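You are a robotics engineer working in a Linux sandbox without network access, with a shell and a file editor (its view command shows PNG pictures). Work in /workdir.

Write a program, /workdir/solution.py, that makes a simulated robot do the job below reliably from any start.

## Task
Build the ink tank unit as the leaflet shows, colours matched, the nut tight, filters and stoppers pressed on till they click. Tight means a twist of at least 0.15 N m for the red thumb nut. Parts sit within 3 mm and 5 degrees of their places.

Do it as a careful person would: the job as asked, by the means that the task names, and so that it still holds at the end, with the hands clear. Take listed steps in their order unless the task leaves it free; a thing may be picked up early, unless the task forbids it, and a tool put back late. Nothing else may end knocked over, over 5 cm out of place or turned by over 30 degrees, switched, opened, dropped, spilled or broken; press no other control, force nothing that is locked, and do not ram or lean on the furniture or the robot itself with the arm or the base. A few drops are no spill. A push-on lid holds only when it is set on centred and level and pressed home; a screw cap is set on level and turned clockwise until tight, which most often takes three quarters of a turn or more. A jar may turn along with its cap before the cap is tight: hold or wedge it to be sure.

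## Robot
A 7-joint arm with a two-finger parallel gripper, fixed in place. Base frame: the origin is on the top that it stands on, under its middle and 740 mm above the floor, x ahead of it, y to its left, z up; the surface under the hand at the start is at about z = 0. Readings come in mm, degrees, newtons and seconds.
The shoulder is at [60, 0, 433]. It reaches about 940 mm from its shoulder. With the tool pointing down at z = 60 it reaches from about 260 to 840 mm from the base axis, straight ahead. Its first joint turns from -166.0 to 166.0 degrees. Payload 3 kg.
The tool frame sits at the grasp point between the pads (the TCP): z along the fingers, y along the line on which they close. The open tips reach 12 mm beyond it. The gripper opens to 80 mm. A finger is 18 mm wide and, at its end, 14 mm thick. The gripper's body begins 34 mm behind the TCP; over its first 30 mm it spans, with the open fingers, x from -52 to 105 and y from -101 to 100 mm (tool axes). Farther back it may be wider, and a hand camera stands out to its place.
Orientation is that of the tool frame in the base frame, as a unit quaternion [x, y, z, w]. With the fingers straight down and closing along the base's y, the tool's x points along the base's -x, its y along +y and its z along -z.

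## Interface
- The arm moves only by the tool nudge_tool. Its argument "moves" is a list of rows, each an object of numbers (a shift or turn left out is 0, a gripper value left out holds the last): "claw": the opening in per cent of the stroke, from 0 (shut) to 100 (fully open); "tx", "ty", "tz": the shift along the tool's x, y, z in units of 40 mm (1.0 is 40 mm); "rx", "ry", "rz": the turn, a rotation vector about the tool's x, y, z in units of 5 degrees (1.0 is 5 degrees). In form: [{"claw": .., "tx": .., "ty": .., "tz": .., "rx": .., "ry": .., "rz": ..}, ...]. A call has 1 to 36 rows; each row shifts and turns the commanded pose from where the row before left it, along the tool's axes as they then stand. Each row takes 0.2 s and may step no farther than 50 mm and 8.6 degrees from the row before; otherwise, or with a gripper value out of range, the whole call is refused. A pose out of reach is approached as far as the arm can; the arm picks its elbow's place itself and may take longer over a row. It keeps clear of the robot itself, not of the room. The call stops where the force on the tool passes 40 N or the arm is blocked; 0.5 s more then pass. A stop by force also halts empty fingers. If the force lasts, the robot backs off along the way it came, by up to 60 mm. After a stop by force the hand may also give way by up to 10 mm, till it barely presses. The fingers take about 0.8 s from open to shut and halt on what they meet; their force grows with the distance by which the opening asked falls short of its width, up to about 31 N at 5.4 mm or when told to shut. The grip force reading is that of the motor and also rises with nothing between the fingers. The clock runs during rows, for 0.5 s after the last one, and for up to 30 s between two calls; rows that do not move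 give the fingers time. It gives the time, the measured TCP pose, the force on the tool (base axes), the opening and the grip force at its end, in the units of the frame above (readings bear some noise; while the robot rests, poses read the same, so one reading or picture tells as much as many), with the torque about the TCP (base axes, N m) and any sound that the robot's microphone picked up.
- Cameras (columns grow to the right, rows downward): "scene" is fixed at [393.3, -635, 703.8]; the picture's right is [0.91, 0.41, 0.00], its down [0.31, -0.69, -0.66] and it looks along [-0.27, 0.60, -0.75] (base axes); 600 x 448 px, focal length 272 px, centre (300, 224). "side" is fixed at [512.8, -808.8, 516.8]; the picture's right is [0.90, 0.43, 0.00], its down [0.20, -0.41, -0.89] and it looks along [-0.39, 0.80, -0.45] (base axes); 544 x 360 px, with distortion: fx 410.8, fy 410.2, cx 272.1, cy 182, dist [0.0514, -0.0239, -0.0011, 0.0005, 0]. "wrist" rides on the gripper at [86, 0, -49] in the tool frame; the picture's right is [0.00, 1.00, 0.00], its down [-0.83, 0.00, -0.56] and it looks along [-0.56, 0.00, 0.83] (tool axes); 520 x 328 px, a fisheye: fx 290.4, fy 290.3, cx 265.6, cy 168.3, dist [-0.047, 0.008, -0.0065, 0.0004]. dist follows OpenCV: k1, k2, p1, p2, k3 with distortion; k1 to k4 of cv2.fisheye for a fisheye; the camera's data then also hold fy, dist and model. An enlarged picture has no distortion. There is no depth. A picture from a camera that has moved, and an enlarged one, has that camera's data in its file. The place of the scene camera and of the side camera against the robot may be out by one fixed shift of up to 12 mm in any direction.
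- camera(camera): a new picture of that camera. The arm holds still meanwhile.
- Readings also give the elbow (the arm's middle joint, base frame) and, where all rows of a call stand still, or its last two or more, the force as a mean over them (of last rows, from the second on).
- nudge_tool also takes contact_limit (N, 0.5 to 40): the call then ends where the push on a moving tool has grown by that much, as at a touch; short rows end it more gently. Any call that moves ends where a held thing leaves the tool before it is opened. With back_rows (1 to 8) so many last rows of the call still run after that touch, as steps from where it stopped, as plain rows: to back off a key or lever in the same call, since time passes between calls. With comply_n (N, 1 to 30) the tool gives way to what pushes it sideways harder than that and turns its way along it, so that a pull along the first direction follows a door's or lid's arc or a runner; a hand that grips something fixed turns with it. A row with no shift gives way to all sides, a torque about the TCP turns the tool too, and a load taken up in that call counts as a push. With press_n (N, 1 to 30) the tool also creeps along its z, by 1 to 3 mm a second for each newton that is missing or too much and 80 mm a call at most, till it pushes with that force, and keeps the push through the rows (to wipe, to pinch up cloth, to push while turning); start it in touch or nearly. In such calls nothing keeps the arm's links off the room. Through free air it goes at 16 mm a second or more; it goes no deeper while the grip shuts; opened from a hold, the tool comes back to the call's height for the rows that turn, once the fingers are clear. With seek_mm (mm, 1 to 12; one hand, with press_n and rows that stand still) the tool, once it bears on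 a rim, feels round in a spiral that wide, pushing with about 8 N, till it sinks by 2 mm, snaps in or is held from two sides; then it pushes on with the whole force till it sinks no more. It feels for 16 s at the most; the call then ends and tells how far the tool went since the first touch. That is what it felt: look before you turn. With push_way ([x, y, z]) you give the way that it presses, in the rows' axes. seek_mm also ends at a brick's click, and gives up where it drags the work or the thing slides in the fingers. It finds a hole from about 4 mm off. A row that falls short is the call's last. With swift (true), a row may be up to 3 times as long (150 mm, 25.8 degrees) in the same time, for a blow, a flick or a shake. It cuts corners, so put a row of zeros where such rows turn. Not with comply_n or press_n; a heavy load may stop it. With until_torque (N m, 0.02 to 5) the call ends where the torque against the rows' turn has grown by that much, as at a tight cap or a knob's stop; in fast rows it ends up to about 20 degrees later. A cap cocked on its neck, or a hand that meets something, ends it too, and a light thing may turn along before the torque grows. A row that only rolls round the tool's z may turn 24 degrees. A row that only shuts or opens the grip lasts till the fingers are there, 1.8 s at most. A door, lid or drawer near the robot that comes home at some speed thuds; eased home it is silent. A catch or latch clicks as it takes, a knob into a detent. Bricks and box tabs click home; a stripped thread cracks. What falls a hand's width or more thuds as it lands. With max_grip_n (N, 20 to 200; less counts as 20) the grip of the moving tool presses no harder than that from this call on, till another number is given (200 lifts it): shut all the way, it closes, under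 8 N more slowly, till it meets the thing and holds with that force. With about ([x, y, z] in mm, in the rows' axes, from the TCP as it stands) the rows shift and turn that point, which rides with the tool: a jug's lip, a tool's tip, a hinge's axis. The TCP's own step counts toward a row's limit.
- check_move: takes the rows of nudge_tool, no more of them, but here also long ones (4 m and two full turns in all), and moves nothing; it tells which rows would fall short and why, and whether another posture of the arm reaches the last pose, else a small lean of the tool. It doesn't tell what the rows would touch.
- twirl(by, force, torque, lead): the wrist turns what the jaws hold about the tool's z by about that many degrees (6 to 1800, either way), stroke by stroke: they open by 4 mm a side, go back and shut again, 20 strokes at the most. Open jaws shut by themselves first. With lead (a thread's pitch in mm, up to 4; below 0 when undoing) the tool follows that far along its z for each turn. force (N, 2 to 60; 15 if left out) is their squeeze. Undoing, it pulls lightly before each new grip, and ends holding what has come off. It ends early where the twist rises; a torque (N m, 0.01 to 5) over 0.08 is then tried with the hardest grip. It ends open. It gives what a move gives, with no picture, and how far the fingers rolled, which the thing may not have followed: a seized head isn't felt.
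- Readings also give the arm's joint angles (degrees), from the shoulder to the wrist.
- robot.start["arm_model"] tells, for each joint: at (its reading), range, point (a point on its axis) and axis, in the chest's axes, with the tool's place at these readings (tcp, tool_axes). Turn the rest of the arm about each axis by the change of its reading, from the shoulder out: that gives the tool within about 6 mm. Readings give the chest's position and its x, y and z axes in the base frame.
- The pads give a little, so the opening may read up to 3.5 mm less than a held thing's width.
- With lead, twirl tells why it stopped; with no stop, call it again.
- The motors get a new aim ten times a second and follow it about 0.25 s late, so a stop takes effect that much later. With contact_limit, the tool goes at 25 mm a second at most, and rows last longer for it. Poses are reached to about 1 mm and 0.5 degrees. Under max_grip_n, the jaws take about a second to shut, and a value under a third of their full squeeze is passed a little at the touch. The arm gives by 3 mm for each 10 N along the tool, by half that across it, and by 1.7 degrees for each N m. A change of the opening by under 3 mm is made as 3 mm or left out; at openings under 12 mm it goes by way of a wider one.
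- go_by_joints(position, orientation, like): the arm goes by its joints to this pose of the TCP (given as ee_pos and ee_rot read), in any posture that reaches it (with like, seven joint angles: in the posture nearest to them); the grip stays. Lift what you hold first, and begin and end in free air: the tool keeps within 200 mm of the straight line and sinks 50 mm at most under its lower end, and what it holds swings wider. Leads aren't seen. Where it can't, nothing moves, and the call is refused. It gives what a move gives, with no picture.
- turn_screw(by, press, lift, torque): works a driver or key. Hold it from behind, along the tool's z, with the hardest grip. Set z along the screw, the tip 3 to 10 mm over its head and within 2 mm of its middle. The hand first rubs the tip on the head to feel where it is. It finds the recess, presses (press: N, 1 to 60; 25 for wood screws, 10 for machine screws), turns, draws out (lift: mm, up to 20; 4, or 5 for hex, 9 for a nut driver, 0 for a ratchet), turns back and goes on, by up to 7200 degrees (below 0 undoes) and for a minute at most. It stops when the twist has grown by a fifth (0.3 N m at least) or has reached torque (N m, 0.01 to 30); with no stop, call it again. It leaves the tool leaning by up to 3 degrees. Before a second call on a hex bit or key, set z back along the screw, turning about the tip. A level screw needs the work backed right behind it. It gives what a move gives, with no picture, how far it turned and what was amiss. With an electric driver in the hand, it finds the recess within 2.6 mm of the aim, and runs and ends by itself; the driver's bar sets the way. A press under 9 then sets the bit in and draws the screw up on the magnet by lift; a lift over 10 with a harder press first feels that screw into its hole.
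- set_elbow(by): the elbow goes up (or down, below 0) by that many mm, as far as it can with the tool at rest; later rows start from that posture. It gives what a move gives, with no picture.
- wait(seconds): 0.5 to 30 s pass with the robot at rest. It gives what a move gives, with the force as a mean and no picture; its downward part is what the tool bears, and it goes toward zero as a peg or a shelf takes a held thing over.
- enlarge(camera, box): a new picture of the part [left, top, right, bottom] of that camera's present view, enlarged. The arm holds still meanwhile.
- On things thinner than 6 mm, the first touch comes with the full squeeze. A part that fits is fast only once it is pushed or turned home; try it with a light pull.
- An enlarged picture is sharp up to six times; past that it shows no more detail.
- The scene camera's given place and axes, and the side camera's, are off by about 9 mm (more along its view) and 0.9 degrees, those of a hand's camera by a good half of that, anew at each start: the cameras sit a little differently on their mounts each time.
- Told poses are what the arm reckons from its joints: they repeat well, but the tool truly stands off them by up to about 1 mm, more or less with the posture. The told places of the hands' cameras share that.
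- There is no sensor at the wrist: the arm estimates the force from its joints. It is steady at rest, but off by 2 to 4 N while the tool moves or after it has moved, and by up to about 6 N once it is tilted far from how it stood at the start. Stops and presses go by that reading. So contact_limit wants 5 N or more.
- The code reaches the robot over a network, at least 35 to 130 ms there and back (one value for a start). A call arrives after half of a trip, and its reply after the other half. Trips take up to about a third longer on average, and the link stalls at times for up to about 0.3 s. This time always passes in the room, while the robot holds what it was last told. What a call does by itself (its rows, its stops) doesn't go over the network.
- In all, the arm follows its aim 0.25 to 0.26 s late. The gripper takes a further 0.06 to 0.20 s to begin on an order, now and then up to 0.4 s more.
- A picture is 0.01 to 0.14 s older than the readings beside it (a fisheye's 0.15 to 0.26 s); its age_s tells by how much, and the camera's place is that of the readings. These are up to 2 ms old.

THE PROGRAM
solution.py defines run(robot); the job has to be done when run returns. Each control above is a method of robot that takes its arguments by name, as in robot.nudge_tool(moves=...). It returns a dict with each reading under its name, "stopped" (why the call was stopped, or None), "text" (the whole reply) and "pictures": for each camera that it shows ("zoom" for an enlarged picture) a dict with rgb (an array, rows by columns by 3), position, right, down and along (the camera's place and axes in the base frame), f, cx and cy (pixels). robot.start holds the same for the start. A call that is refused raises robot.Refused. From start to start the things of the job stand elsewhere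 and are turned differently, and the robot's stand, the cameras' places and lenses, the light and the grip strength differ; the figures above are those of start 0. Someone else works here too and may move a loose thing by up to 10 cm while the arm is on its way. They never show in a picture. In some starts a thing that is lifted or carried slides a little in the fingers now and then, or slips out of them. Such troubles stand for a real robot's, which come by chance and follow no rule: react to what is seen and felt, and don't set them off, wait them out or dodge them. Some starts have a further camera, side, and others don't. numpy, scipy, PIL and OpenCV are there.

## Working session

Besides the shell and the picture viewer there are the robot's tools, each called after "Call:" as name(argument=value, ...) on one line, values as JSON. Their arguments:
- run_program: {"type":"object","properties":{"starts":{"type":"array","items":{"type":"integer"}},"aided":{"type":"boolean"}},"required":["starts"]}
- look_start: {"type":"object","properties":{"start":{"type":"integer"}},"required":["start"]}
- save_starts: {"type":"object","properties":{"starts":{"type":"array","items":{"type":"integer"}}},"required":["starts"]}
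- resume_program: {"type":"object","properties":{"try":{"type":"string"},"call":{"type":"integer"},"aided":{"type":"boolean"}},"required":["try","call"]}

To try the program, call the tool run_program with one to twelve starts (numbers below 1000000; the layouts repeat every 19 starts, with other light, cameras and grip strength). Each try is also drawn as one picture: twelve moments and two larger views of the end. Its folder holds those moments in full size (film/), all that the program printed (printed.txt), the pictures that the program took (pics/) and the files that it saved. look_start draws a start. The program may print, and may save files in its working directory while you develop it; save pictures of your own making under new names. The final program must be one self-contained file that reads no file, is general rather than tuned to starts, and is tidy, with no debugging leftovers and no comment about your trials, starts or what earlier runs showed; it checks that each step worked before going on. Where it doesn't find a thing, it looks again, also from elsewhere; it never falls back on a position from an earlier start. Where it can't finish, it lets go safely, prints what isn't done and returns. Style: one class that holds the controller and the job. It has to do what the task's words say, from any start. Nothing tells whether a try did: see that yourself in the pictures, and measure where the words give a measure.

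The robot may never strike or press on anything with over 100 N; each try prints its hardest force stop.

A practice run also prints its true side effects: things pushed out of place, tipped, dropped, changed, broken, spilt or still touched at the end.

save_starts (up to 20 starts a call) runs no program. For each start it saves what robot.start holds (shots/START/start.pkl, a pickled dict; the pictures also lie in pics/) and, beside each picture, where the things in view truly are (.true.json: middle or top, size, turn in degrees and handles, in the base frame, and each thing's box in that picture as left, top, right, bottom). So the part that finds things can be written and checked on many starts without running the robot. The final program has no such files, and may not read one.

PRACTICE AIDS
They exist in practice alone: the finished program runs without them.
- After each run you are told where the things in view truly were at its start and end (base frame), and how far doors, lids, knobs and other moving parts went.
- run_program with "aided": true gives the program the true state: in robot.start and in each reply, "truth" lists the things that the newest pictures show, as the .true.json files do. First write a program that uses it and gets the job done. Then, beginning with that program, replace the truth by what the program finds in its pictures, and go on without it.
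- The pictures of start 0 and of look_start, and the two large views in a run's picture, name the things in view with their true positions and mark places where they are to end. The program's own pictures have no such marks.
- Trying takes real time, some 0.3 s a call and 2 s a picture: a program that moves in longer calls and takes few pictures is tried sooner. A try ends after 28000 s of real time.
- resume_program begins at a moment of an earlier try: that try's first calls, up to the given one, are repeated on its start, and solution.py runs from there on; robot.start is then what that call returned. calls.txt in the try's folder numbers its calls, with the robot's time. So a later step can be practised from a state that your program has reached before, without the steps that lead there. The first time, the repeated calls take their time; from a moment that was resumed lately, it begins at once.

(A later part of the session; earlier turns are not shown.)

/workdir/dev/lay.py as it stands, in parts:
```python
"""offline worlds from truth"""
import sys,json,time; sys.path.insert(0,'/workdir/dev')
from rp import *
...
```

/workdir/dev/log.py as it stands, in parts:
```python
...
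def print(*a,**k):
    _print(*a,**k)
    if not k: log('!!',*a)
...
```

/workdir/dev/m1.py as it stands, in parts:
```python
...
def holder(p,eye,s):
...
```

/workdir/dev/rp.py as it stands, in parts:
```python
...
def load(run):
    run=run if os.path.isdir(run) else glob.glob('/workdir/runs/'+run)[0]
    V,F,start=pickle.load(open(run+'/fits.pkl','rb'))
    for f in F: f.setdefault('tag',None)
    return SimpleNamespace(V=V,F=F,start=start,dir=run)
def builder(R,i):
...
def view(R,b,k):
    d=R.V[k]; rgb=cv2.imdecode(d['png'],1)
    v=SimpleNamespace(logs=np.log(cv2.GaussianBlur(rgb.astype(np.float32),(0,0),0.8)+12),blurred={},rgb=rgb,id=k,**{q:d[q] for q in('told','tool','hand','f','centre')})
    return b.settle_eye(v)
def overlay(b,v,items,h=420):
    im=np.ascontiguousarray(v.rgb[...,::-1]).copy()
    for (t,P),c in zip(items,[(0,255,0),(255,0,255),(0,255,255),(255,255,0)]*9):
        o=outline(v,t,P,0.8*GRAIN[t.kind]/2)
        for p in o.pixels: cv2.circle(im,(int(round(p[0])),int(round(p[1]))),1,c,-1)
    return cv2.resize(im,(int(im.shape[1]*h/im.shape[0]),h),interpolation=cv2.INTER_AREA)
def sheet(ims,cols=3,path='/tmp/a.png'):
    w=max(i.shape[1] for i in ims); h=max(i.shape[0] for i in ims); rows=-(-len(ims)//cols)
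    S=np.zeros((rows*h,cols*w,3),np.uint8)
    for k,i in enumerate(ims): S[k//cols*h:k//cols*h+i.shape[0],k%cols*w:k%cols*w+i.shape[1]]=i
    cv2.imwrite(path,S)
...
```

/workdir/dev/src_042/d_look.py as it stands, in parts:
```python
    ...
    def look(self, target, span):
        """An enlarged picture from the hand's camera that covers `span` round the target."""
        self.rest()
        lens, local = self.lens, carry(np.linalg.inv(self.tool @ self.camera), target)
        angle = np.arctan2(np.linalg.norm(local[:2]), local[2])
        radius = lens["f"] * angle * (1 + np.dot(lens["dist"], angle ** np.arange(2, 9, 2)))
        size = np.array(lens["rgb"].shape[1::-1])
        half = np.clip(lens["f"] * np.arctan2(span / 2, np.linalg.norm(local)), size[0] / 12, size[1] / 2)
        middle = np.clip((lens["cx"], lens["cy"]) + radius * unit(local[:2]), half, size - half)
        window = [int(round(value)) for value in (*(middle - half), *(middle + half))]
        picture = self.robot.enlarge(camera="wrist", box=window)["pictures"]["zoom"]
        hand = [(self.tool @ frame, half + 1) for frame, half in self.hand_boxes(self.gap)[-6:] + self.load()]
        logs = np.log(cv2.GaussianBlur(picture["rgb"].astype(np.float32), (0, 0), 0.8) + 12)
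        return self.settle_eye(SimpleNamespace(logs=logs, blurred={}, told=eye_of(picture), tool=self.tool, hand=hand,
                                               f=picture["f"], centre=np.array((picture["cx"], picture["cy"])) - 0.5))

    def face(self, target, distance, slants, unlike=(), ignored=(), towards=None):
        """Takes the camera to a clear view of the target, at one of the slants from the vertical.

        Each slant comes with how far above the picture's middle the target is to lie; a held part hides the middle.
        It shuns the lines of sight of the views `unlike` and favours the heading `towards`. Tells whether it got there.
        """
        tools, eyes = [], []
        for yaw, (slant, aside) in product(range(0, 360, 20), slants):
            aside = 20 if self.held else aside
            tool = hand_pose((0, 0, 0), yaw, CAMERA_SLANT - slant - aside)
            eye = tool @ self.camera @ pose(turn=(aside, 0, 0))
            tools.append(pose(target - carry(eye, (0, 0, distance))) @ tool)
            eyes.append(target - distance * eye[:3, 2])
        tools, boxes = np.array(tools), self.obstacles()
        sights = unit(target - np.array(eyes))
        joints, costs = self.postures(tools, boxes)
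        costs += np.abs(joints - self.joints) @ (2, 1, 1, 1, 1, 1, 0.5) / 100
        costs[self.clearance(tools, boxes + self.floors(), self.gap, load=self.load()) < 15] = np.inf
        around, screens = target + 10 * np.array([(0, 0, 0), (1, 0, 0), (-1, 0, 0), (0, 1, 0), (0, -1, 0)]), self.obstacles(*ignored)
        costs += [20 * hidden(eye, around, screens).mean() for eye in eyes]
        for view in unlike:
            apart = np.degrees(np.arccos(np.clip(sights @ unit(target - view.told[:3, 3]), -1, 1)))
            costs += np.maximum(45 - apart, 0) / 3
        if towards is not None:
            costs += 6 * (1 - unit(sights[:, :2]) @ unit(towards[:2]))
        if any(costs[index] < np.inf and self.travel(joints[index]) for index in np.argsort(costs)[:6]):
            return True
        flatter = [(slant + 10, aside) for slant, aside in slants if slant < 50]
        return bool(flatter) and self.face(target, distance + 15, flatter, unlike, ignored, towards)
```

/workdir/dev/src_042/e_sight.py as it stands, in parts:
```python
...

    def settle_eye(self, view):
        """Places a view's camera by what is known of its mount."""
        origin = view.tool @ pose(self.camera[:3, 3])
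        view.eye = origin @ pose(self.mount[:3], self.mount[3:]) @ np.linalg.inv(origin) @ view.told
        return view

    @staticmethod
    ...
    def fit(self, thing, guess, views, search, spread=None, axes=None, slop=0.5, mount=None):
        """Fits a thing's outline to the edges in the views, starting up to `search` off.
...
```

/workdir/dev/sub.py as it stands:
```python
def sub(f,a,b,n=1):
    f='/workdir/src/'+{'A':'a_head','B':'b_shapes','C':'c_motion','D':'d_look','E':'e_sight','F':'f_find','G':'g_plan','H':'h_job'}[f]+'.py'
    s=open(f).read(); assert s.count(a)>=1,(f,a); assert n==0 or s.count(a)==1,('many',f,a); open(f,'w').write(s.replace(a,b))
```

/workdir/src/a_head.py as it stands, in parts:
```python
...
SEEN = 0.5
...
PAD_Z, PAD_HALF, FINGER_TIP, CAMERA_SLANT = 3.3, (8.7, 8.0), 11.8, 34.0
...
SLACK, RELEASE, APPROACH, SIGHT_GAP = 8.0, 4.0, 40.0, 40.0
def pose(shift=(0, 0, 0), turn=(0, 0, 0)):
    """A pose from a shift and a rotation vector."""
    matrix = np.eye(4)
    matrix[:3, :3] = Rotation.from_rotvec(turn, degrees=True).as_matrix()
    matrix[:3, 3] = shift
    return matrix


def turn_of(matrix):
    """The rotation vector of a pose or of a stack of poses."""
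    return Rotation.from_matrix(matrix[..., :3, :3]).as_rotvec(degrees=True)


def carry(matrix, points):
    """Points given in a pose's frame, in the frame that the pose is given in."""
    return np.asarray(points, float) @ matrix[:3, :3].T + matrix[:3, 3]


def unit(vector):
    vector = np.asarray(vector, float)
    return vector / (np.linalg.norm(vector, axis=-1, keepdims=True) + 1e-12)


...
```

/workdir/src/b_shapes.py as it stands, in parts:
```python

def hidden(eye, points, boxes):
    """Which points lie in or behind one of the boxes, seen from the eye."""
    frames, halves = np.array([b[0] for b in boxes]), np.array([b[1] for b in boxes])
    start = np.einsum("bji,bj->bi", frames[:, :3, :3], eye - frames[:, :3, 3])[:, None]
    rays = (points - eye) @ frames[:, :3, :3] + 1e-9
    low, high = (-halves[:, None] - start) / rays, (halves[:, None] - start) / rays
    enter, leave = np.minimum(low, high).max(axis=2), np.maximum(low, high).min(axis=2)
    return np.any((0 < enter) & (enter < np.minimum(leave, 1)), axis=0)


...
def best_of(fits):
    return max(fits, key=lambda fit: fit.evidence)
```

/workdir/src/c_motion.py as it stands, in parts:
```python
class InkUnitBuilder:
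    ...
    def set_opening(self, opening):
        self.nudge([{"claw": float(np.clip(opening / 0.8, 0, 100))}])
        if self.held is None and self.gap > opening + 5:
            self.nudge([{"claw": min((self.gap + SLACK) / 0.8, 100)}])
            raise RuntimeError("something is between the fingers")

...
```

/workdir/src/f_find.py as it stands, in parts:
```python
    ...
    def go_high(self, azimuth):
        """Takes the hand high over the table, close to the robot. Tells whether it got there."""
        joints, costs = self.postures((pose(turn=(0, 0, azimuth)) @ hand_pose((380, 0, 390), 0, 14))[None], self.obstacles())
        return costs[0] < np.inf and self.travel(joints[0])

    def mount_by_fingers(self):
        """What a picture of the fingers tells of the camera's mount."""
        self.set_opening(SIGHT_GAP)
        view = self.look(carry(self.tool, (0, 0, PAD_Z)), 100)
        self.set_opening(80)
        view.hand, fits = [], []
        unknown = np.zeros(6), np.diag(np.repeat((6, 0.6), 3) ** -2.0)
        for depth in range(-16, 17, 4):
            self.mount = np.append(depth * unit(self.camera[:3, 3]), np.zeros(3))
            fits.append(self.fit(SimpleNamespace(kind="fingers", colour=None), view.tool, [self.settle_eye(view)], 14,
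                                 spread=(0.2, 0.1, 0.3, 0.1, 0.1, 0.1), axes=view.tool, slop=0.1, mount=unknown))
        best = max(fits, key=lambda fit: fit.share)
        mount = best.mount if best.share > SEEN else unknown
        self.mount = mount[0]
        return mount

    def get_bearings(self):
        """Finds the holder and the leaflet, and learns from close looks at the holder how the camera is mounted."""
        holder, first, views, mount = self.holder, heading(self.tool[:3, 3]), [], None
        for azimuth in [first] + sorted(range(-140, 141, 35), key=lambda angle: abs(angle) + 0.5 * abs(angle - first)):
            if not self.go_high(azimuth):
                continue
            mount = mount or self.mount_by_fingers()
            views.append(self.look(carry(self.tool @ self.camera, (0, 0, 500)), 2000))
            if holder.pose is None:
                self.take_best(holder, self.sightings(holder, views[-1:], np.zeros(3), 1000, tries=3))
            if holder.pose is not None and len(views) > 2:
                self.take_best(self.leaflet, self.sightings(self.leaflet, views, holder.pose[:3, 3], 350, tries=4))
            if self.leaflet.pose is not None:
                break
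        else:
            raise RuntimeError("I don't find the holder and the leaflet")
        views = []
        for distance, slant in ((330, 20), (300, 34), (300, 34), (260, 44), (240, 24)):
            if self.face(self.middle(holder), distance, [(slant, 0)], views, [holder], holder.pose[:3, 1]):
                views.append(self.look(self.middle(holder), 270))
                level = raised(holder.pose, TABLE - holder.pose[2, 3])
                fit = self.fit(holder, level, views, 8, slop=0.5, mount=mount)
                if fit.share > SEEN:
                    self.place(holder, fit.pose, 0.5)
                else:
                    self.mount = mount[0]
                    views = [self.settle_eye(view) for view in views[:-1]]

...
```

```bash
cd /workdir && cp -r src dev/src_044 && head -40 runs/044_start8/log.txt | cut -c1-200; cat > /tmp/t1.py <<'E'
import sys; sys.path.insert(0,'/workdir/dev')
from rp import *
import glob
ims=[]
for d in sorted(glob.glob('/workdir/runs/04[34]_start*'))+sorted(glob.glob('/workdir/runs/036_start*')):
    try: R=load(d)
    except Exception as e: print(d,e); continue
    b=builder(R,0); b.mount=np.zeros(6); b.holder.pose=None
    for t in b.things.values(): t.pose=None
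    v=view(R,b,0); v.hand=[]
    unknown = np.zeros(6), np.diag(np.repeat((6, 0.6), 3) ** -2.0)
    fits=[]; T=SimpleNamespace(kind="fingers", colour=None)
    for depth in range(-16, 17, 4):
        b.mount = np.append(depth * unit(b.camera[:3, 3]), np.zeros(3))
        fits.append(b.fit(T, v.tool, [b.settle_eye(v)], 14, spread=(0.2, 0.1, 0.3, 0.1, 0.1, 0.1), axes=v.tool, slop=0.1, mount=unknown))
    best=max(fits,key=lambda f:f.share); b.mount=best.mount[0]; b.settle_eye(v)
    print(d[-12:],[round(f.share,2) for f in fits],best.mount[0].round(2).tolist())
    if d.endswith(('044_start8','044_start3')): ims.append(overlay(b,v,[(T,v.tool)],600))
sheet(ims,2)
E
python3 /tmp/t1.py
```

```text
fingers [0. 0. 0. 0. 0. 0.]
  sight0 get_bearings holder ['0.52/2.8', '0.16/-5.9', '0.15/-6.0'] [263.7  56.3  16.7] axis [ 0. -0.  1.] err [-2.3  6.3  1.2] 6.2s
  sight1 get_bearings leaflet ['0.81/4.9', '0.16/-3.2', '0.17/-3.6'] [493.1  50.4  14.3] axis [0. 0. 1.]  7.0s
  fit2 get_bearings holder share 0.42 ev 0.4 moved [4.  1.1 0. ] [0. 0. 0.] err [ 1.7  7.3 -0.2]
  fit3 get_bearings holder share 0.34 ev -1.5 moved [ 7.7 -1.5 -0. ] [0.  0.  0.1] err [ 5.4  4.8 -0.2]
  fit4 get_bearings holder share 0.37 ev -0.7 moved [ 9.   1.4 -0. ] [-0.   0.   0.1] err [ 6.8  7.7 -0.2]
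  fit5 get_bearings holder share 0.35 ev -1.1 moved [ 6.4 -1.4 -0. ] [-0.   0.   0.1] err [ 4.1  4.9 -0.2]
  fit6 get_bearings holder share 0.49 ev 2.2 moved [5.2 2.1 0. ] [0.  0.  0.2] err [ 2.9  8.4 -0.2]
  fit7 survey fittings tray share 0.36 ev -1.5 moved [2.  1.2 0. ] [-0.   0.  -0.8] 
  fit8 survey fittings tray share 0.33 ev -2.9 moved [2.  1.2 0. ] [-0.   0.  -0.8] 
  fit9 survey tank tray share 0.34 ev -2.5 moved [-0.8  0.9  0.1] [-0.   0.   1.2] 
  fit10 survey tank tray share 0.34 ev -2.3 moved [-0.8  1.1  0.1] [-0.   0.   1.1] 
  fit11 survey fittings tray share 0.29 ev -4.5 moved [-0.8  0.4  0.1] [-0.   0.   1.2] 
  fit12 survey fittings tray share 0.27 ev -5.6 moved [-0.8  0.8  0.1] [-0.   0.   1.2] 
  fit13 survey tank tray share 0.39 ev -0.5 moved [2.  1.2 0. ] [-0.   0.  -0.8] 
  fit14 survey tank tray share 0.38 ev -1.0 moved [2.  1.2 0. ] [-0.   0.  -0.8] 
!! Trouble with the cyan tank: I don't find the fittings tray.
  RECOVER
fingers [0. 0. 0. 0. 0. 0.]
  fit15 get_bearings holder share 0.41 ev 0.4 moved [3.8 1.4 0. ] [0. 0. 0.] err [ 1.5  7.7 -0.2]
  fit16 get_bearings holder share 0.37 ev -0.6 moved [6.6 0.3 0. ] [0.  0.  0.1] err [ 4.4  6.6 -0.2]
  fit17 get_bearings holder share 0.38 ev -0.6 moved [ 6.1 -0.2  0. ] [0.  0.  0.1] err [ 3.8  6.  -0.2]
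  fit18 get_bearings holder share 0.36 ev -0.9 moved [ 5.3  1.9 -0. ] [-0.   0.   0.1] err [ 3.   8.2 -0.2]
  fit19 get_bearings holder share 0.48 ev 1.9 moved [5.2 3.2 0. ] [0.  0.  0.2] err [ 2.9  9.5 -0.2]
  fit20 survey fittings tray share 0.35 ev -2.0 moved [2.3 1.1 0.1] [-0.   0.  -0.8] 
  fit21 survey fittings tray share 0.32 ev -3.7 moved [2.3 1.1 0. ] [-0.   0.  -0.8] 
  fit22 survey tank tray share 0.41 ev 0.3 moved [-0.7 -1.2  0. ] [-0.   0.  -0.8] 
  fit23 survey tank tray share 0.41 ev 0.3 moved [-0.7 -1.2  0. ] [-0.   0.  -0.8] 
  fit24 survey fittings tray share 0.39 ev -0.6 moved [-0.8 -1.2  0. ] [-0.   0.  -0.8] 
  fit25 survey fittings tray share 0.34 ev -2.5 moved [-0.8 -1.2  0. ] [-0.   0.  -0.8] 
  fit26 survey tank tray share 0.38 ev -1.0 moved [2.3 1.1 0.1] [-0.   0.  -0.8] 
  fit27 survey tank tray share 0.36 ev -1.6 moved [2.3 1.1 0.1] [-0.   0.  -0.8] 
!! Trouble with the cyan tank: I don't find the fittings tray.
  RECOVER
fingers [0. 0. 0. 0. 0. 0.]
  fit28 get_bearings holder share 0.43 ev 0.8 moved [4.  4.7 0. ] [-0.   0.   0.1] err [ 1.8 10.9 -0.2]
  fit29 get_bearings holder share 0.38 ev -0.5 moved [6.5 0.3 0. ] [0.  0.  0.1] err [ 4.3  6.5 -0.2]
  fit30 get_bearings holder share 0.40 ev -0.0 moved [ 6.6 -0.1  0. ] [0.  0.  0.1] err [ 4.3  6.1 -0.2]
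  fit31 get_bearings holder share 0.35 ev -1.1 moved [ 6.  -1.6 -0. ] [-0.   0.   0.1] err [ 3.7  4.6 -0.2]
  fit32 get_bearings holder share 0.46 ev 1.5 moved [4.5 1.2 0. ] [0.  0.  0.3] err [ 2.3  7.4 -0.2]
/043_start10 [np.float64(0.34), np.float64(0.35), np.float64(0.73), np.float64(0.72), np.float64(0.3), np.float64(0.22), np.float64(0.34), np.float64(0.28), np.float64(0.26)] [-3.37, -6.18, 4.9, 0.15, 0.28, -0.09]
/043_start14 [np.float64(0.21), np.float64(0.31), np.float64(0.33), np.float64(0.67), np.float64(0.67), np.float64(0.28), np.float64(0.36), np.float64(0.29), np.float64(0.31)] [-0.56, -0.2, 0.36, -0.08, 0.18, 0.11]
/043_start15 [np.float64(0.29), np.float64(0.16), np.float64(0.33), np.float64(0.25), np.float64(0.28), np.float64(0.72), np.float64(0.73), np.float64(0.49), np.float64(0.39)] [-1.75, 0.1, -9.05, -0.21, 0.22, 0.18]
s/043_start2 [np.float64(0.63), np.float64(0.31), np.float64(0.26), np.float64(0.27), np.float64(0.2), np.float64(0.24), np.float64(0.25), np.float64(0.18), np.float64(0.2)] [-5.8, -7.55, 13.67, 0.05, 0.26, 0.0]
s/043_start5 [np.float64(0.26), np.float64(0.33), np.float64(0.35), np.float64(0.39), np.float64(0.74), np.float64(0.44), np.float64(0.29), np.float64(0.35), np.float64(0.33)] [0.83, 1.38, -0.21, 0.18, 0.43, -0.06]
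s/043_start9 [np.float64(0.18), np.float64(0.23), np.float64(0.3), np.float64(0.3), np.float64(0.66), np.float64(0.37), np.float64(0.39), np.float64(0.25), np.float64(0.37)] [0.66, -0.1, -0.2, -0.45, 0.33, 0.38]
s/044_start1 [np.float64(0.21), np.float64(0.25), np.float64(0.27), np.float64(0.26), np.float64(0.32), np.float64(0.66), np.float64(0.66), np.float64(0.34), np.float64(0.32)] [8.56, 7.17, -1.3, 0.21, 0.32, -0.1]
/044_start10 [np.float64(0.33), np.float64(0.35), np.float64(0.74), np.float64(0.72), np.float64(0.25), np.float64(0.3), np.float64(0.34), np.float64(0.29), np.float64(0.27)] [-3.3, -5.9, 4.8, 0.17, 0.23, -0.12]
/044_start11 [np.float64(0.28), np.float64(0.27), np.float64(0.35), np.float64(0.72), np.float64(0.4), np.float64(0.41), np.float64(0.34), np.float64(0.22), np.float64(0.22)] [-4.2, -0.36, 1.3, 0.23, 0.09, -0.02]
/044_start12 [np.float64(0.22), np.float64(0.44), np.float64(0.36), np.float64(0.69), np.float64(0.41), np.float64(0.35), np.float64(0.27), np.float64(0.31), np.float64(0.33)] [3.22, 1.98, 6.99, -0.33, 0.35, -0.04]
/044_start15 [np.float64(0.29), np.float64(0.16), np.float64(0.33), np.float64(0.24), np.float64(0.28), np.float64(0.72), np.float64(0.73), np.float64(0.49), np.float64(0.39)] [-1.75, 0.11, -9.05, -0.21, 0.22, 0.18]
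s/044_start3 [np.float64(0.21), np.float64(0.27), np.float64(0.26), np.float64(0.34), np.float64(0.67), np.float64(0.69), np.float64(0.41), np.float64(0.37), np.float64(0.27)] [3.11, -1.53, -1.43, -0.28, 0.21, 0.03]
s/044_start4 [np.float64(0.26), np.float64(0.37), np.float64(0.52), np.float64(0.74), np.float64(0.35), np.float64(0.37), np.float64(0.29), np.float64(0.31), np.float64(0.21)] [-0.18, 1.38, 4.61, 0.08, 0.02, 0.01]
s/044_start8 [np.float64(0.42), np.float64(0.33), np.float64(0.15), np.float64(0.19), np.float64(0.21), np.float64(0.24), np.float64(0.25), np.float64(0.17), np.float64(0.2)] [-4.43, -1.56, 14.45, 0.01, 0.19, -0.03]
/036_start10 [np.float64(0.34), np.float64(0.32), np.float64(0.73), np.float64(0.71), np.float64(0.27), np.float64(0.23), np.float64(0.34), np.float64(0.27), np.float64(0.25)] [-3.23, -6.02, 4.91, 0.24, 0.23, -0.19]
/036_start14 [np.float64(0.21), np.float64(0.24), np.float64(0.33), np.float64(0.67), np.float64(0.66), np.float64(0.28), np.float64(0.36), np.float64(0.29), np.float64(0.26)] [-0.56, -0.3, 0.57, -0.06, 0.22, 0.02]
/036_start17 [np.float64(0.17), np.float64(0.24), np.float64(0.26), np.float64(0.31), np.float64(0.74), np.float64(0.74), np.float64(0.43), np.float64(0.38), np.float64(0.26)] [-0.49, 4.54, -2.66, 0.12, 0.62, -0.3]
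/036_start18 [np.float64(0.23), np.float64(0.27), np.float64(0.22), np.float64(0.3), np.float64(0.36), np.float64(0.26), np.float64(0.6), np.float64(0.61), np.float64(0.33)] [3.27, -1.41, -8.47, -0.11, 0.11, 0.27]
s/036_start7 [np.float64(0.2), np.float64(0.31), np.float64(0.46), np.float64(0.66), np.float64(0.34), np.float64(0.25), np.float64(0.23), np.float64(0.24), np.float64(0.22)] [0.66, 1.53, 5.02, -0.17, -0.0, 0.22]
s/036_start9 [np.float64(0.2), np.float64(0.25), np.float64(0.31), np.float64(0.3), np.float64(0.66), np.float64(0.37), np.float64(0.36), np.float64(0.27), np.float64(0.23)] [0.64, -0.18, -0.32, -0.4, 0.39, 0.35]
```

View /tmp/a.png

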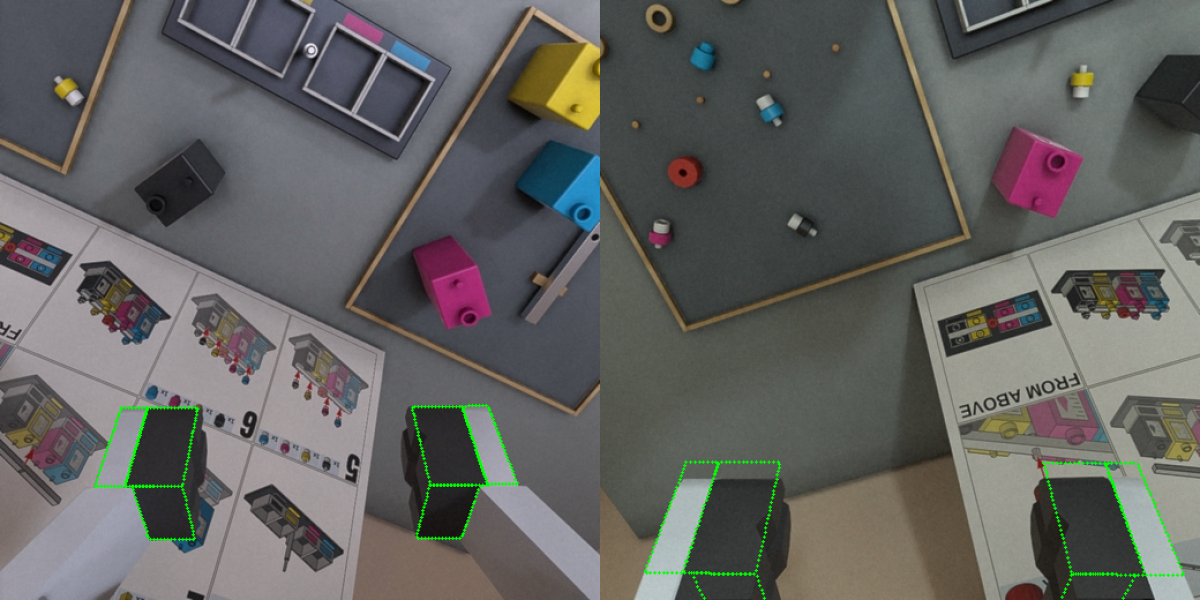

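```bash
cd /workdir && cat > /tmp/t2.py <<'E'
import sys; sys.path.insert(0,'/workdir/dev')
from rp import *
import glob
for d in sorted(glob.glob('/workdir/runs/04[34]_start*'))+sorted(glob.glob('/workdir/runs/036_start*')):
    R=load(d)
    b=builder(R,len(R.F)-1)
    print(d[-12:],'told',b.camera[:3,3],turn_of(b.camera),'mount',b.mount.round(2).tolist(),'true',b.camera[:3,3]+b.mount[:3], b.lens['f'],b.lens['cx'],b.lens['cy'])
E
python3 /tmp/t2.py; ls shots | tr '\n' ' '
```

```text
/043_start10 told [ 84.5   0.3 -48.5] [-26.7 -26.8  87.1] mount [-3.25, -6.61, 4.37, 0.13, 0.27, -0.41] true [ 81.2  -6.3 -44.1] 290.4 265.6 168.3
/043_start14 told [ 84.5   0.3 -48.5] [-26.7 -26.8  87. ] mount [-0.19, 0.33, 0.4, 0.16, 0.01, 0.35] true [ 84.3   0.6 -48.1] 290.4 265.6 168.3
/043_start15 told [ 85.7   0.  -47.5] [-26.7 -26.8  87. ] mount [-1.74, 0.23, -9.1, -0.06, 0.12, 0.14] true [ 84.    0.2 -56.6] 290.4 265.6 168.3
s/043_start2 told [ 84.3   0.1 -47.7] [-26.8 -27.   87.1] mount [-6.22, -7.66, 12.7, 0.09, 0.69, -0.11] true [ 78.1  -7.5 -35. ] 290.4 265.6 168.3
s/043_start5 told [ 84.6   0.1 -48.3] [-26.9 -26.8  87.1] mount [1.13, 1.59, -0.42, 0.28, 0.32, -0.0] true [ 85.7   1.7 -48.7] 290.4 265.6 168.3
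s/043_start9 told [ 84.7  -0.1 -48.1] [-26.8 -26.7  87. ] mount [0.67, -0.18, -0.23, -0.54, 0.24, 0.38] true [ 85.4  -0.3 -48.3] 290.4 265.6 168.3
s/044_start1 told [ 84.3  -0.1 -48. ] [-26.8 -26.8  87.2] mount [8.59, 8.34, -1.97, 0.42, 0.48, 0.48] true [ 92.9   8.2 -50. ] 290.4 265.6 168.3
/044_start10 told [ 84.5   0.3 -48.5] [-26.7 -26.8  87.1] mount [-3.2, -6.2, 4.37, 0.13, 0.26, -0.3] true [ 81.3  -5.9 -44.1] 290.4 265.6 168.3
/044_start11 told [ 84.1   0.  -48.2] [-26.8 -26.8  87.1] mount [-4.16, -0.06, 1.29, 0.33, -0.14, 0.13] true [ 79.9  -0.1 -46.9] 290.4 265.6 168.3
/044_start12 told [ 84.6   0.1 -48.2] [-26.9 -26.7  87. ] mount [3.33, 1.7, 7.14, -0.38, 0.06, -0.21] true [ 87.9   1.8 -41.1] 290.4 265.6 168.3
/044_start15 told [ 85.7   0.  -47.5] [-26.7 -26.8  87. ] mount [-1.88, 0.32, -9.16, -0.05, 0.12, 0.2] true [ 83.8   0.3 -56.7] 290.4 265.6 168.3
s/044_start3 told [ 84.5  -0.1 -48.4] [-26.7 -26.8  87.1] mount [3.03, -1.67, -2.09, -0.33, 0.35, -0.01] true [ 87.5  -1.8 -50.5] 290.4 265.6 168.3
s/044_start4 told [ 84.3  -0.1 -48.3] [-26.7 -26.7  87. ] mount [0.06, 1.6, 4.33, 0.09, -0.11, 0.13] true [ 84.4   1.5 -44. ] 290.4 265.6 168.3
s/044_start8 told [ 84.3  -0.1 -48.2] [-26.7 -26.7  86.9] mount [-4.77, -1.19, 16.35, -0.04, 0.21, 0.24] true [ 79.5  -1.3 -31.8] 290.4 265.6 168.3
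/036_start10 told [ 84.5   0.3 -48.5] [-26.7 -26.8  87.1] mount [-3.29, -6.43, 4.39, 0.14, 0.27, -0.41] true [ 81.2  -6.1 -44.1] 290.4 265.6 168.3
/036_start14 told [ 84.5   0.3 -48.5] [-26.7 -26.8  87. ] mount [-0.26, 0.26, 0.57, 0.15, 0.03, 0.33] true [ 84.2   0.6 -47.9] 290.4 265.6 168.3
/036_start17 told [ 84.7   0.2 -48.1] [-26.8 -26.8  87.1] mount [-0.62, 5.13, -2.71, 0.33, 0.48, -0.06] true [ 84.1   5.3 -50.8] 290.4 265.6 168.3
/036_start18 told [ 84.5  -0.1 -48.4] [-26.7 -26.8  87. ] mount [3.28, -1.2, -8.87, -0.05, 0.15, 0.36] true [ 87.8  -1.3 -57.3] 290.4 265.6 168.3
s/036_start7 told [ 84.6  -0.1 -48.3] [-26.8 -26.8  87.1] mount [0.7, 1.53, 4.68, -0.01, -0.0, 0.08] true [ 85.3   1.4 -43.6] 290.4 265.6 168.3
s/036_start9 told [ 84.7  -0.1 -48.1] [-26.8 -26.7  87. ] mount [0.68, -0.32, -0.37, -0.53, 0.25, 0.33] true [ 85.4  -0.4 -48.4] 290.4 265.6 168.3
0 1 10 11 12 13 14 15 16 17 18 2 3 4 5 6 7 8 9 
```

```bash
cd /workdir && cat > /tmp/t1.py <<'E'
import sys; sys.path.insert(0,'/workdir/dev')
from rp import *
import glob,time
rng=np.random.default_rng(int(sys.argv[1]))
D=sorted(glob.glob('/workdir/runs/04[34]_start*'))+sorted(glob.glob('/workdir/runs/036_start1[78]'))+sorted(glob.glob('/workdir/runs/036_start7'))
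for d in D[int(sys.argv[1])%2::2]:
    R=load(d)
    true=builder(R,len(R.F)-1).mount
    for rep in range(2):
        b=builder(R,0); b.mount=np.zeros(6)
        for t in b.things.values(): t.pose=None
        v=view(R,b,0); v.hand=[]
        off=np.zeros(3)
        if rep:
            want=rng.normal(size=3)*(7,7,12); off=true[:3]-want
            v.told=pose(v.tool[:3,:3]@off)@v.told; b.camera=pose(off)@b.camera
        t0=time.time()
        unknown = np.zeros(6), np.diag(np.repeat((8, 0.5), 3) ** -2.0)
        T=SimpleNamespace(kind="fingers", colour=None)
        def fit(start,search):
            b.mount=start
            return b.fit(T, v.tool, [b.settle_eye(v)], search, spread=(0.2, 0.1, 0.3, 0.1, 0.1, 0.1), axes=v.tool, slop=0.1, mount=unknown)
        fits=[fit(np.array([x,0,z,0,0,0.]),18) for x,z in product(range(-16,17,4),range(-24,25,12))]
        n=sum(f.share>0.55 for f in fits)
        fits=[fit(f.mount[0],3) for f in sorted(fits,key=lambda f:-f.share)[:6]]
        best=max(fits,key=lambda f:f.share)
        print(d[-12:],n,[round(float(f.share),2) for f in fits],'want',true[:3]-off,'err',best.mount[0][:3]-(true[:3]-off),'%.1fs'%(time.time()-t0),flush=True)
E
(python3 /tmp/t1.py 0 > /tmp/o0 & python3 /tmp/t1.py 1 > /tmp/o1; wait; cat /tmp/o0 /tmp/o1)
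```

```text
/043_start10 4 [0.71, 0.71, 0.71, 0.71, 0.72, 0.71] want [-3.3 -6.6  4.4] err [-0.1  0.4  0.6] 1.7s
/043_start10 5 [0.71, 0.71, 0.71, 0.71, 0.71, 0.72] want [ 0.9 -0.9  7.7] err [-0.1  0.4  0.6] 1.7s
/043_start15 5 [0.72, 0.72, 0.72, 0.72, 0.72, 0.72] want [-1.7  0.2 -9.1] err [ 0.  -0.2  0. ] 1.6s
/043_start15 6 [0.73, 0.73, 0.73, 0.73, 0.73, 0.73] want [ 0.7 -3.7  4.3] err [-0.  -0.2 -0. ] 1.7s
s/043_start5 3 [0.74, 0.74, 0.74, 0.73, 0.32, 0.73] want [ 1.1  1.6 -0.4] err [-0.2 -0.2  0.3] 1.6s
s/043_start5 3 [0.74, 0.74, 0.74, 0.74, 0.39, 0.51] want [ 9.1  6.6 -8.4] err [-0.2 -0.3  0.3] 1.5s
s/044_start1 3 [0.67, 0.67, 0.67, 0.65, 0.67, 0.67] want [ 8.6  8.3 -2. ] err [-0.  -1.2  0.7] 1.6s
s/044_start1 3 [0.67, 0.67, 0.67, 0.66, 0.66, 0.67] want [-8.9 -4.4  0.5] err [ 0.  -1.   0.7] 1.4s
/044_start11 2 [0.73, 0.73, 0.72, 0.71, 0.4, 0.49] want [-4.2 -0.1  1.3] err [-0.  -0.3  0. ] 1.6s
/044_start11 3 [0.72, 0.72, 0.72, 0.4, 0.71, 0.36] want [-16.3  -1.5 -15. ] err [ 0.  -0.3  0.1] 1.1s
/044_start15 5 [0.72, 0.72, 0.72, 0.72, 0.72, 0.72] want [-1.9  0.3 -9.2] err [ 0.1 -0.3  0.1] 1.6s
/044_start15 5 [0.72, 0.72, 0.72, 0.72, 0.72, 0.73] want [-5.1 -3.8 -3.8] err [ 0.1 -0.2  0.1] 1.6s
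s/044_start4 4 [0.73, 0.73, 0.73, 0.73, 0.74, 0.38] want [0.1 1.6 4.3] err [-0.2 -0.2  0.3] 1.6s
s/044_start4 5 [0.74, 0.74, 0.74, 0.74, 0.74, 0.73] want [ 2.9  7.3 -1.5] err [-0.2 -0.3  0.3] 1.6s
/036_start17 5 [0.73, 0.73, 0.73, 0.73, 0.73, 0.73] want [-0.6  5.1 -2.7] err [ 0.2 -0.5  0.2] 1.7s
/036_start17 4 [0.73, 0.73, 0.73, 0.73, 0.73, 0.74] want [ 9.6 -4.7  4.2] err [ 0.2 -0.4  0.1] 1.8s
s/036_start7 5 [0.65, 0.65, 0.65, 0.65, 0.65, 0.32] want [0.7 1.5 4.7] err [-0.1 -0.   0.3] 1.6s
s/036_start7 4 [0.65, 0.65, 0.65, 0.65, 0.35, 0.32] want [ 6.3  0.7 -8.9] err [-0.  -0.   0.4] 1.5s
/043_start14 3 [0.67, 0.67, 0.67, 0.67, 0.39, 0.28] want [-0.2  0.3  0.4] err [-0.4 -0.5 -0. ] 1.7s
/043_start14 5 [0.67, 0.67, 0.67, 0.67, 0.67, 0.67] want [2.4 5.8 4. ] err [-0.4 -0.6 -0.1] 1.7s
s/043_start2 3 [0.61, 0.61, 0.61, 0.44, 0.52, 0.5] want [-6.2 -7.7 12.7] err [0.4 0.1 1.1] 1.6s
s/043_start2 3 [0.61, 0.61, 0.61, 0.5, 0.61, 0.38] want [-9.1  6.3  5.4] err [ 0.5 -0.   1.2] 1.3s
s/043_start9 3 [0.66, 0.66, 0.66, 0.66, 0.43, 0.42] want [ 0.7 -0.2 -0.2] err [0.  0.  0.1] 1.6s
s/043_start9 4 [0.66, 0.66, 0.66, 0.66, 0.43, 0.41] want [-3.8  4.1  4.4] err [ 0.  -0.   0.1] 1.6s
/044_start10 3 [0.72, 0.72, 0.72, 0.72, 0.71, 0.73] want [-3.2 -6.2  4.4] err [-0.1  0.3  0.5] 1.6s
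/044_start10 6 [0.72, 0.72, 0.72, 0.72, 0.72, 0.72] want [2.1 0.2 6.6] err [-0.1  0.3  0.5] 1.6s
/044_start12 3 [0.67, 0.67, 0.67, 0.67, 0.55, 0.43] want [3.3 1.7 7.1] err [-0.   0.3  0. ] 1.7s
/044_start12 3 [0.67, 0.67, 0.67, 0.67, 0.45, 0.43] want [-5.2 -1.1 -5.8] err [0.  0.3 0.1] 1.2s
s/044_start3 5 [0.68, 0.68, 0.68, 0.68, 0.68, 0.69] want [ 3.  -1.7 -2.1] err [0.1 0.2 0.7] 1.7s
s/044_start3 6 [0.68, 0.68, 0.68, 0.68, 0.68, 0.68] want [ 4.2  0.3 -3.5] err [0.1 0.2 0.7] 1.6s
s/044_start8 5 [0.69, 0.67, 0.67, 0.67, 0.65, 0.73] want [-4.8 -1.2 16.4] err [ 0.4 -0.4  0.6] 1.6s
s/044_start8 2 [0.74, 0.73, 0.53, 0.52, 0.52, 0.52] want [-5.5 -1.8  0.1] err [ 0.4 -0.4  0.8] 1.2s
/036_start18 4 [0.6, 0.6, 0.6, 0.6, 0.61, 0.6] want [ 3.3 -1.2 -8.9] err [ 0.1 -0.4  0.5] 1.6s
/036_start18 3 [0.6, 0.6, 0.6, 0.61, 0.34, 0.42] want [-1.9  9.1 12.1] err [-0.  -0.4  0.3] 1.7s
```

```bash
cd /workdir && cat > /tmp/e1.py <<'E'
import sys; sys.path.insert(0,'/workdir/dev')
from sub import sub
s=open('/workdir/src/f_find.py').read()
a=s.index('    def mount_by_fingers'); b=s.index('    def get_bearings')
sub('F',s[a:b],'''    def mount_by_fingers(self):
        """What a picture of the fingers tells of the camera's mount, or None if they can't be made out."""
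        self.set_opening(SIGHT_GAP)
        view = self.look(carry(self.tool, (0, 0, PAD_Z)), 115)
        self.set_opening(80)
        view.hand = []

        def fit_from(mount, search):
            self.mount = np.array(mount, float)
            return self.fit(SimpleNamespace(kind="fingers", colour=None), view.tool, [self.settle_eye(view)], search,
                            spread=(0.2, 0.1, 0.3, 0.1, 0.1, 0.1), axes=view.tool, slop=0.1,
                            mount=(np.zeros(6), np.diag(np.repeat((8, 0.5), 3) ** -2.0)))

        fits = [fit_from((x, 0, z, 0, 0, 0), 18) for x, z in product(range(-18, 19, 3), range(-24, 25, 8))]
        best = best_of(fit_from(fit.mount[0], 3) for fit in sorted(fits, key=lambda fit: -fit.evidence)[:8])
        self.mount = best.mount[0] * (best.share > SEEN)
        return best.mount if best.share > SEEN else None

''')
sub('F','''            if not self.go_high(azimuth):
                continue
            mount = mount or self.mount_by_fingers()
''','''            if not (self.go_high(azimuth) and (mount := mount or self.mount_by_fingers())):
                continue
''')
sub('E','''    def settle_eye(self, view):
        """Places a view's camera by what is known of its mount."""
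        origin = view.tool @ pose(self.camera[:3, 3])
        view.eye = origin @ pose(self.mount[:3], self.mount[3:]) @ np.linalg.inv(origin) @ view.told
        return view
''','''    def misfit(self):
        """The move, in the tool's frame, from where the hand's camera is said to be to where it was found to be."""
        return pose(self.camera[:3, 3] + self.mount[:3], self.mount[3:]) @ pose(-self.camera[:3, 3])

    def settle_eye(self, view):
        """Places a view's camera by what is known of its mount."""
        view.eye = view.tool @ self.misfit() @ np.linalg.inv(view.tool) @ view.told
        return view
''')
sub('D','carry(np.linalg.inv(self.tool @ self.camera), target)','carry(np.linalg.inv(self.tool @ self.misfit() @ self.camera), target)')
sub('D','eye = tool @ self.camera @ pose','eye = tool @ self.misfit() @ self.camera @ pose')
sub('B','\n\n\ndef hidden','\n\ndef hidden') if open('/workdir/src/b_shapes.py').read().startswith('\n\n\ndef hidden') else None
E
python3 /tmp/e1.py; tail -c 50 src/a_head.py | od -c | tail -3; head -c 20 src/b_shapes.py | od -c | head -2; grep -n "slipped" runs/044_start3/log.txt | head -3; n=$(grep -n "slipped" runs/044_start3/log.txt | head -1 | cut -d: -f1); sed -n "$((n-25)),$((n+75))p" runs/044_start3/log.txt | cut -c1-260
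```

```text
0000040  \n                   r   e   t   u   r   n       g   a   p   s
0000060  \n  \n
0000062
0000000  \n  \n   d   e   f       h   i   d   d   e   n   (   e   y   e
0000020   ,       p   o
141:!! Trouble with the yellow tank: the yellow tank slipped in the fingers.
143:!! Trouble with the yellow tank: the yellow tank slipped in the fingers.
145:!! Trouble with the yellow tank: the yellow tank slipped in the fingers.
  set_on done
  fit95 sight_unit holder share 0.74 ev 6.4 moved [ 0.2 -0.  -0.9] [-0.   0.1 -0.2] err [-0.2 -0.6 -1.1]
  fit96 sight_unit holder share 0.74 ev 6.4 moved [ 0.2 -0.  -0.9] [-0.   0.1 -0.2] err [-0.2 -0.6 -1.1]
  fit97 height_on_seat magenta tank share 0.82 ev 6.8 moved [-0.5  0.6 -0.3] [0.4 0.  0.2] err [ 0.4 -0.  -1.4]
  fit98 height_on_seat magenta tank share 0.82 ev 6.8 moved [-0.5  0.6 -0.3] [0.4 0.  0.2] err [ 0.4 -0.  -1.4]
  fit99 height_on_seat magenta tank share 0.82 ev 6.8 moved [-0.5  0.5 -3.3] [ 0.4 -0.   0.2] err [ 0.5 -0.1 -1.4]
  fit100 height_on_seat magenta tank share 0.83 ev 6.9 moved [-0.5  0.5 -3.2] [ 0.4 -0.   0.2] err [ 0.4 -0.  -1.4]
  fit101 height_on_seat magenta tank share 0.74 ev 5.4 moved [-0.4  0.1 -6.3] [-0.7 -0.2  0.2] err [ 0.5 -0.4 -1.4]
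  fit102 height_on_seat magenta tank share 0.83 ev 7.0 moved [-0.5  0.5 -6.2] [ 0.4 -0.   0.2] err [ 0.4 -0.1 -1.4]
  fit103 height_on_seat magenta tank share 0.33 ev -1.1 moved [-0.8  1.1  0.2] [ 2.7 -1.3 -0.5] err [0.  0.3 8.1]
  fit104 height_on_seat magenta tank share 0.33 ev -1.1 moved [-0.8  1.1  0.2] [ 2.7 -1.3 -0.5] err [0.  0.3 8.1]
  height -0.24922696241807785
== yellow tank call 172 t 289 cpu 114
  sight105 examine yellow tank ['0.75/7.3', '0.74/7.2', '0.73/6.9'] [194.9 340.   42.2] axis [ 0. -0.  1.] err [-0.1 -0.  -1.8] 3.3s
  fit106 examine yellow tank share 0.71 ev 6.5 moved [-0.4 -0.3 -0. ] [ 0. -0.  0.] err [-0.5 -0.3 -0.2]
  fit107 examine fittings tray share 0.00 ev -0.0 moved [0. 0. 0.] [-0. -0.  0.] 
  fit108 examine tank tray share 0.70 ev 5.2 moved [-0.8  0.5 -0. ] [ 0. -0.  0.] 
  take109 cost 5.3 w 50 tool z [-0.0, 0.24, -0.97] at [194.5 338.9  75.5] part in hand [16.  -0.  67.3] 0.2s
  fit110 close_on yellow tank share 0.71 ev 4.2 moved [ 0.2  1.6 -0. ] [ 0.  -0.   0.1] err [-0.4  1.3 -0.2]
   #185 nudge_tool {'contact_limit': 7.0} [195.2 341.4  75.1] F [ 0.3  0.9 -0.6] gap 58.0   
  lower left 0.0
   #186 nudge_tool {} [195.  341.5  75.6] F [ 1.2  1.8 -0.8] gap 49.9   
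   #189 nudge_tool {} [195.  340.8 112.2] F [ 0.5  1.1 -0.7] gap 40.9  stopped in row 4: the held thing left the tool 
!! Trouble with the yellow tank: stopped in row 4: the held thing left the tool.
  RECOVER
!! Trouble with the yellow tank: the yellow tank slipped in the fingers.
  RECOVER
!! Trouble with the yellow tank: the yellow tank slipped in the fingers.
  RECOVER
!! Trouble with the yellow tank: the yellow tank slipped in the fingers.
  RECOVER
!! Trouble with the yellow tank: the yellow tank slipped in the fingers.
  RECOVER
!! Trouble with the yellow tank: the yellow tank slipped in the fingers.
  RECOVER
!! Trouble with the yellow tank: the yellow tank slipped in the fingers.
  RECOVER
!! Trouble with the yellow tank: the yellow tank slipped in the fingers.
  RECOVER
!! Trouble with the yellow tank: the yellow tank slipped in the fingers.
  RECOVER
!! Trouble with the yellow tank: the yellow tank slipped in the fingers.
  RECOVER
!! Trouble with the yellow tank: the yellow tank slipped in the fingers.
  RECOVER
!! Trouble with the yellow tank: the yellow tank slipped in the fingers.
  RECOVER
!! Trouble with the yellow tank: the yellow tank slipped in the fingers.
  RECOVER
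!! Trouble with the yellow tank: the yellow tank slipped in the fingers.
  RECOVER
!! Trouble with the yellow tank: the yellow tank slipped in the fingers.
  RECOVER
!! Trouble with the yellow tank: the yellow tank slipped in the fingers.
  RECOVER
!! Trouble with the yellow tank: the yellow tank slipped in the fingers.
  RECOVER
!! Trouble with the yellow tank: the yellow tank slipped in the fingers.
  RECOVER
   #262 go_by_joints {} [226.9 390.2 115.3] F [ 1.5 -1.5  0.3] gap 0.0  stopped: the held thing left the tool 
!! Trouble with the yellow tank: the held thing left the tool.
  RECOVER
== yellow tank call 265 t 392 cpu 123
  sight111 examine yellow tank ['0.79/8.8', '0.78/8.7', '0.78/8.7'] [231.3 395.9  42.6] axis [-0.  0.  1.] err [-0.7 -1.1 -1.4] 3.7s
  fit112 examine yellow tank share 0.73 ev 7.5 moved [-0.2 -0.2 -0. ] [ 0.  0. -0.] err [-0.8 -1.3 -0.2]
  fit113 examine fittings tray share 0.00 ev -0.0 moved [0. 0. 0.] [-0. -0.  0.] 
  fit114 examine tank tray share 0.56 ev 2.7 moved [ 0.9 -0.  -0. ] [ 0. -0. -0.] 
  take115 cost 3.1 w 50 tool z [-0.15, -0.19, -0.97] at [231.7 396.3  75.5] part in hand [-16.    0.   67.3] 0.3s
  fit116 close_on yellow tank share 0.61 ev 3.1 moved [-0.6 -0.6 -0. ] [ 0.  -0.   0.3] err [-1.4 -1.9 -0.2]
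   #277 nudge_tool {'contact_limit': 7.0} [230.4 396.3  75.1] F [ 2.9  1.4 -0.1] gap 57.5   
  lower left 0.0
   #278 nudge_tool {} [230.5 396.4  75.3] F [2.9 1.3 0. ] gap 49.9   
  fit117 check_grip yellow tank share 0.85 ev 7.0 moved [-0.  -1.1 -1.5] [ 0.6 -0.1 -0.2] err [-0.7 -0.1 -1.3]
  fit118 sight_unit holder share 0.74 ev 7.0 moved [-0.2  0.8 -0.6] [ 0.  -0.1  0.4] err [-0.5  0.2 -0.8]
  fit119 sight_unit holder share 0.74 ev 7.0 moved [-0.2  0.8 -0.6] [ 0.  -0.1  0.4] err [-0.5  0.2 -0.8]
   #291 nudge_tool {'contact_limit': 7.0} [266.1 119.2 101.1] F [ 0.6 -0.2  0.6] gap 49.9   
  lower left 0.0
   #292 nudge_tool {'contact_limit': 7.0} [265.7 118.4  79.7] F [3.4 1.4 1.4] gap 49.9   
  lower left 0.0
  set_on done
  fit120 sight_unit holder share 0.79 ev 6.8 moved [-0.3  0.  -0.5] [-0.  -0.1  0. ] err [-0.8  0.3 -0.7]
  fit121 sight_unit holder share 0.79 ev 6.8 moved [-0.3  0.  -0.5] [-0.  -0.1  0. ] err [-0.8  0.3 -0.7]
  fit122 height_on_seat yellow tank share 0.82 ev 6.7 moved [-0.  -0.1 -0.4] [ 0.2 -0.   0.1] err [-0.7  0.2 -1.1]
  fit123 height_on_seat yellow tank share 0.82 ev 6.7 moved [-0.  -0.1 -0.4] [ 0.2 -0.   0.1] err [-0.7  0.2 -1.1]
  fit124 height_on_seat yellow tank share 0.82 ev 6.8 moved [ 0.  -0.1 -3.5] [ 0.6 -0.1  0.1] err [-0.7  0.2 -1.2]
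  fit125 height_on_seat yellow tank share 0.83 ev 6.9 moved [-0.  -0.1 -3.4] [ 0.1 -0.1  0.1] err [-0.7  0.2 -1.1]
  fit126 height_on_seat yellow tank share 0.60 ev 3.2 moved [ 0.  -0.1 -6.5] [ 2.4 -0.1  0.4] err [-0.6  0.  -1.2]
  fit127 height_on_seat yellow tank share 0.60 ev 3.2 moved [ 0.  -0.1 -6.5] [ 2.4 -0.1  0.4] err [-0.6  0.  -1.2]
  fit128 height_on_seat yellow tank share 0.24 ev -2.7 moved [ 0.2 -1.2  0.1] [-3.5 -0.7  1.6] err [-0.6 -0.6  8.4]
  fit129 height_on_seat yellow tank share 0.51 ev 1.8 moved [-0.4  0.9 -6.1] [ 1.6 -0.7  0.7] err [-1.1  1.   2.2]
  height -0.4028677813341943
== black tank call 296 t 437 cpu 130
  sight130 examine black tank ['0.67/6.0', '0.66/5.7', '0.66/5.7'] [407.8 104.3  36. ] axis [-0. -0.  1.] err [-0.2  0.3 -2. ] 3.4s
  fit131 examine black tank share 0.78 ev 8.4 moved [-0.4 -0.9 -0. ] [ 0.  -0.   0.1] err [-0.6 -0.6 -0.2]
  fit132 examine fittings tray share 0.42 ev 0.2 moved [-0.2  1.  -0. ] [-0.   0.   0.3] 
  fit133 examine tank tray share 0.00 ev -0.0 moved [0. 0. 0.] [-0.  0.  0.] 
  take134 cost 3.4 w 50 tool z [-0.11, -0.21, -0.97] at [407.7 104.1  69.5] part in hand [-16.    0.   67.3] 0.3s
  fit135 close_on black tank share 0.62 ev 3.3 moved [-0.2  0.5 -0. ] [-0.  -0.  -0.2] err [-0.8 -0.1 -0.2]
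   #311 nudge_tool {'contact_limit': 7.0} [407.6 105.1  69.6] F [0.8 1.3 0.5] gap 58.0   
  lower left 0.0
   #312 nudge_tool {} [407.6 105.1  69.6] F [0.8 1.2 0.6] gap 49.9   
```

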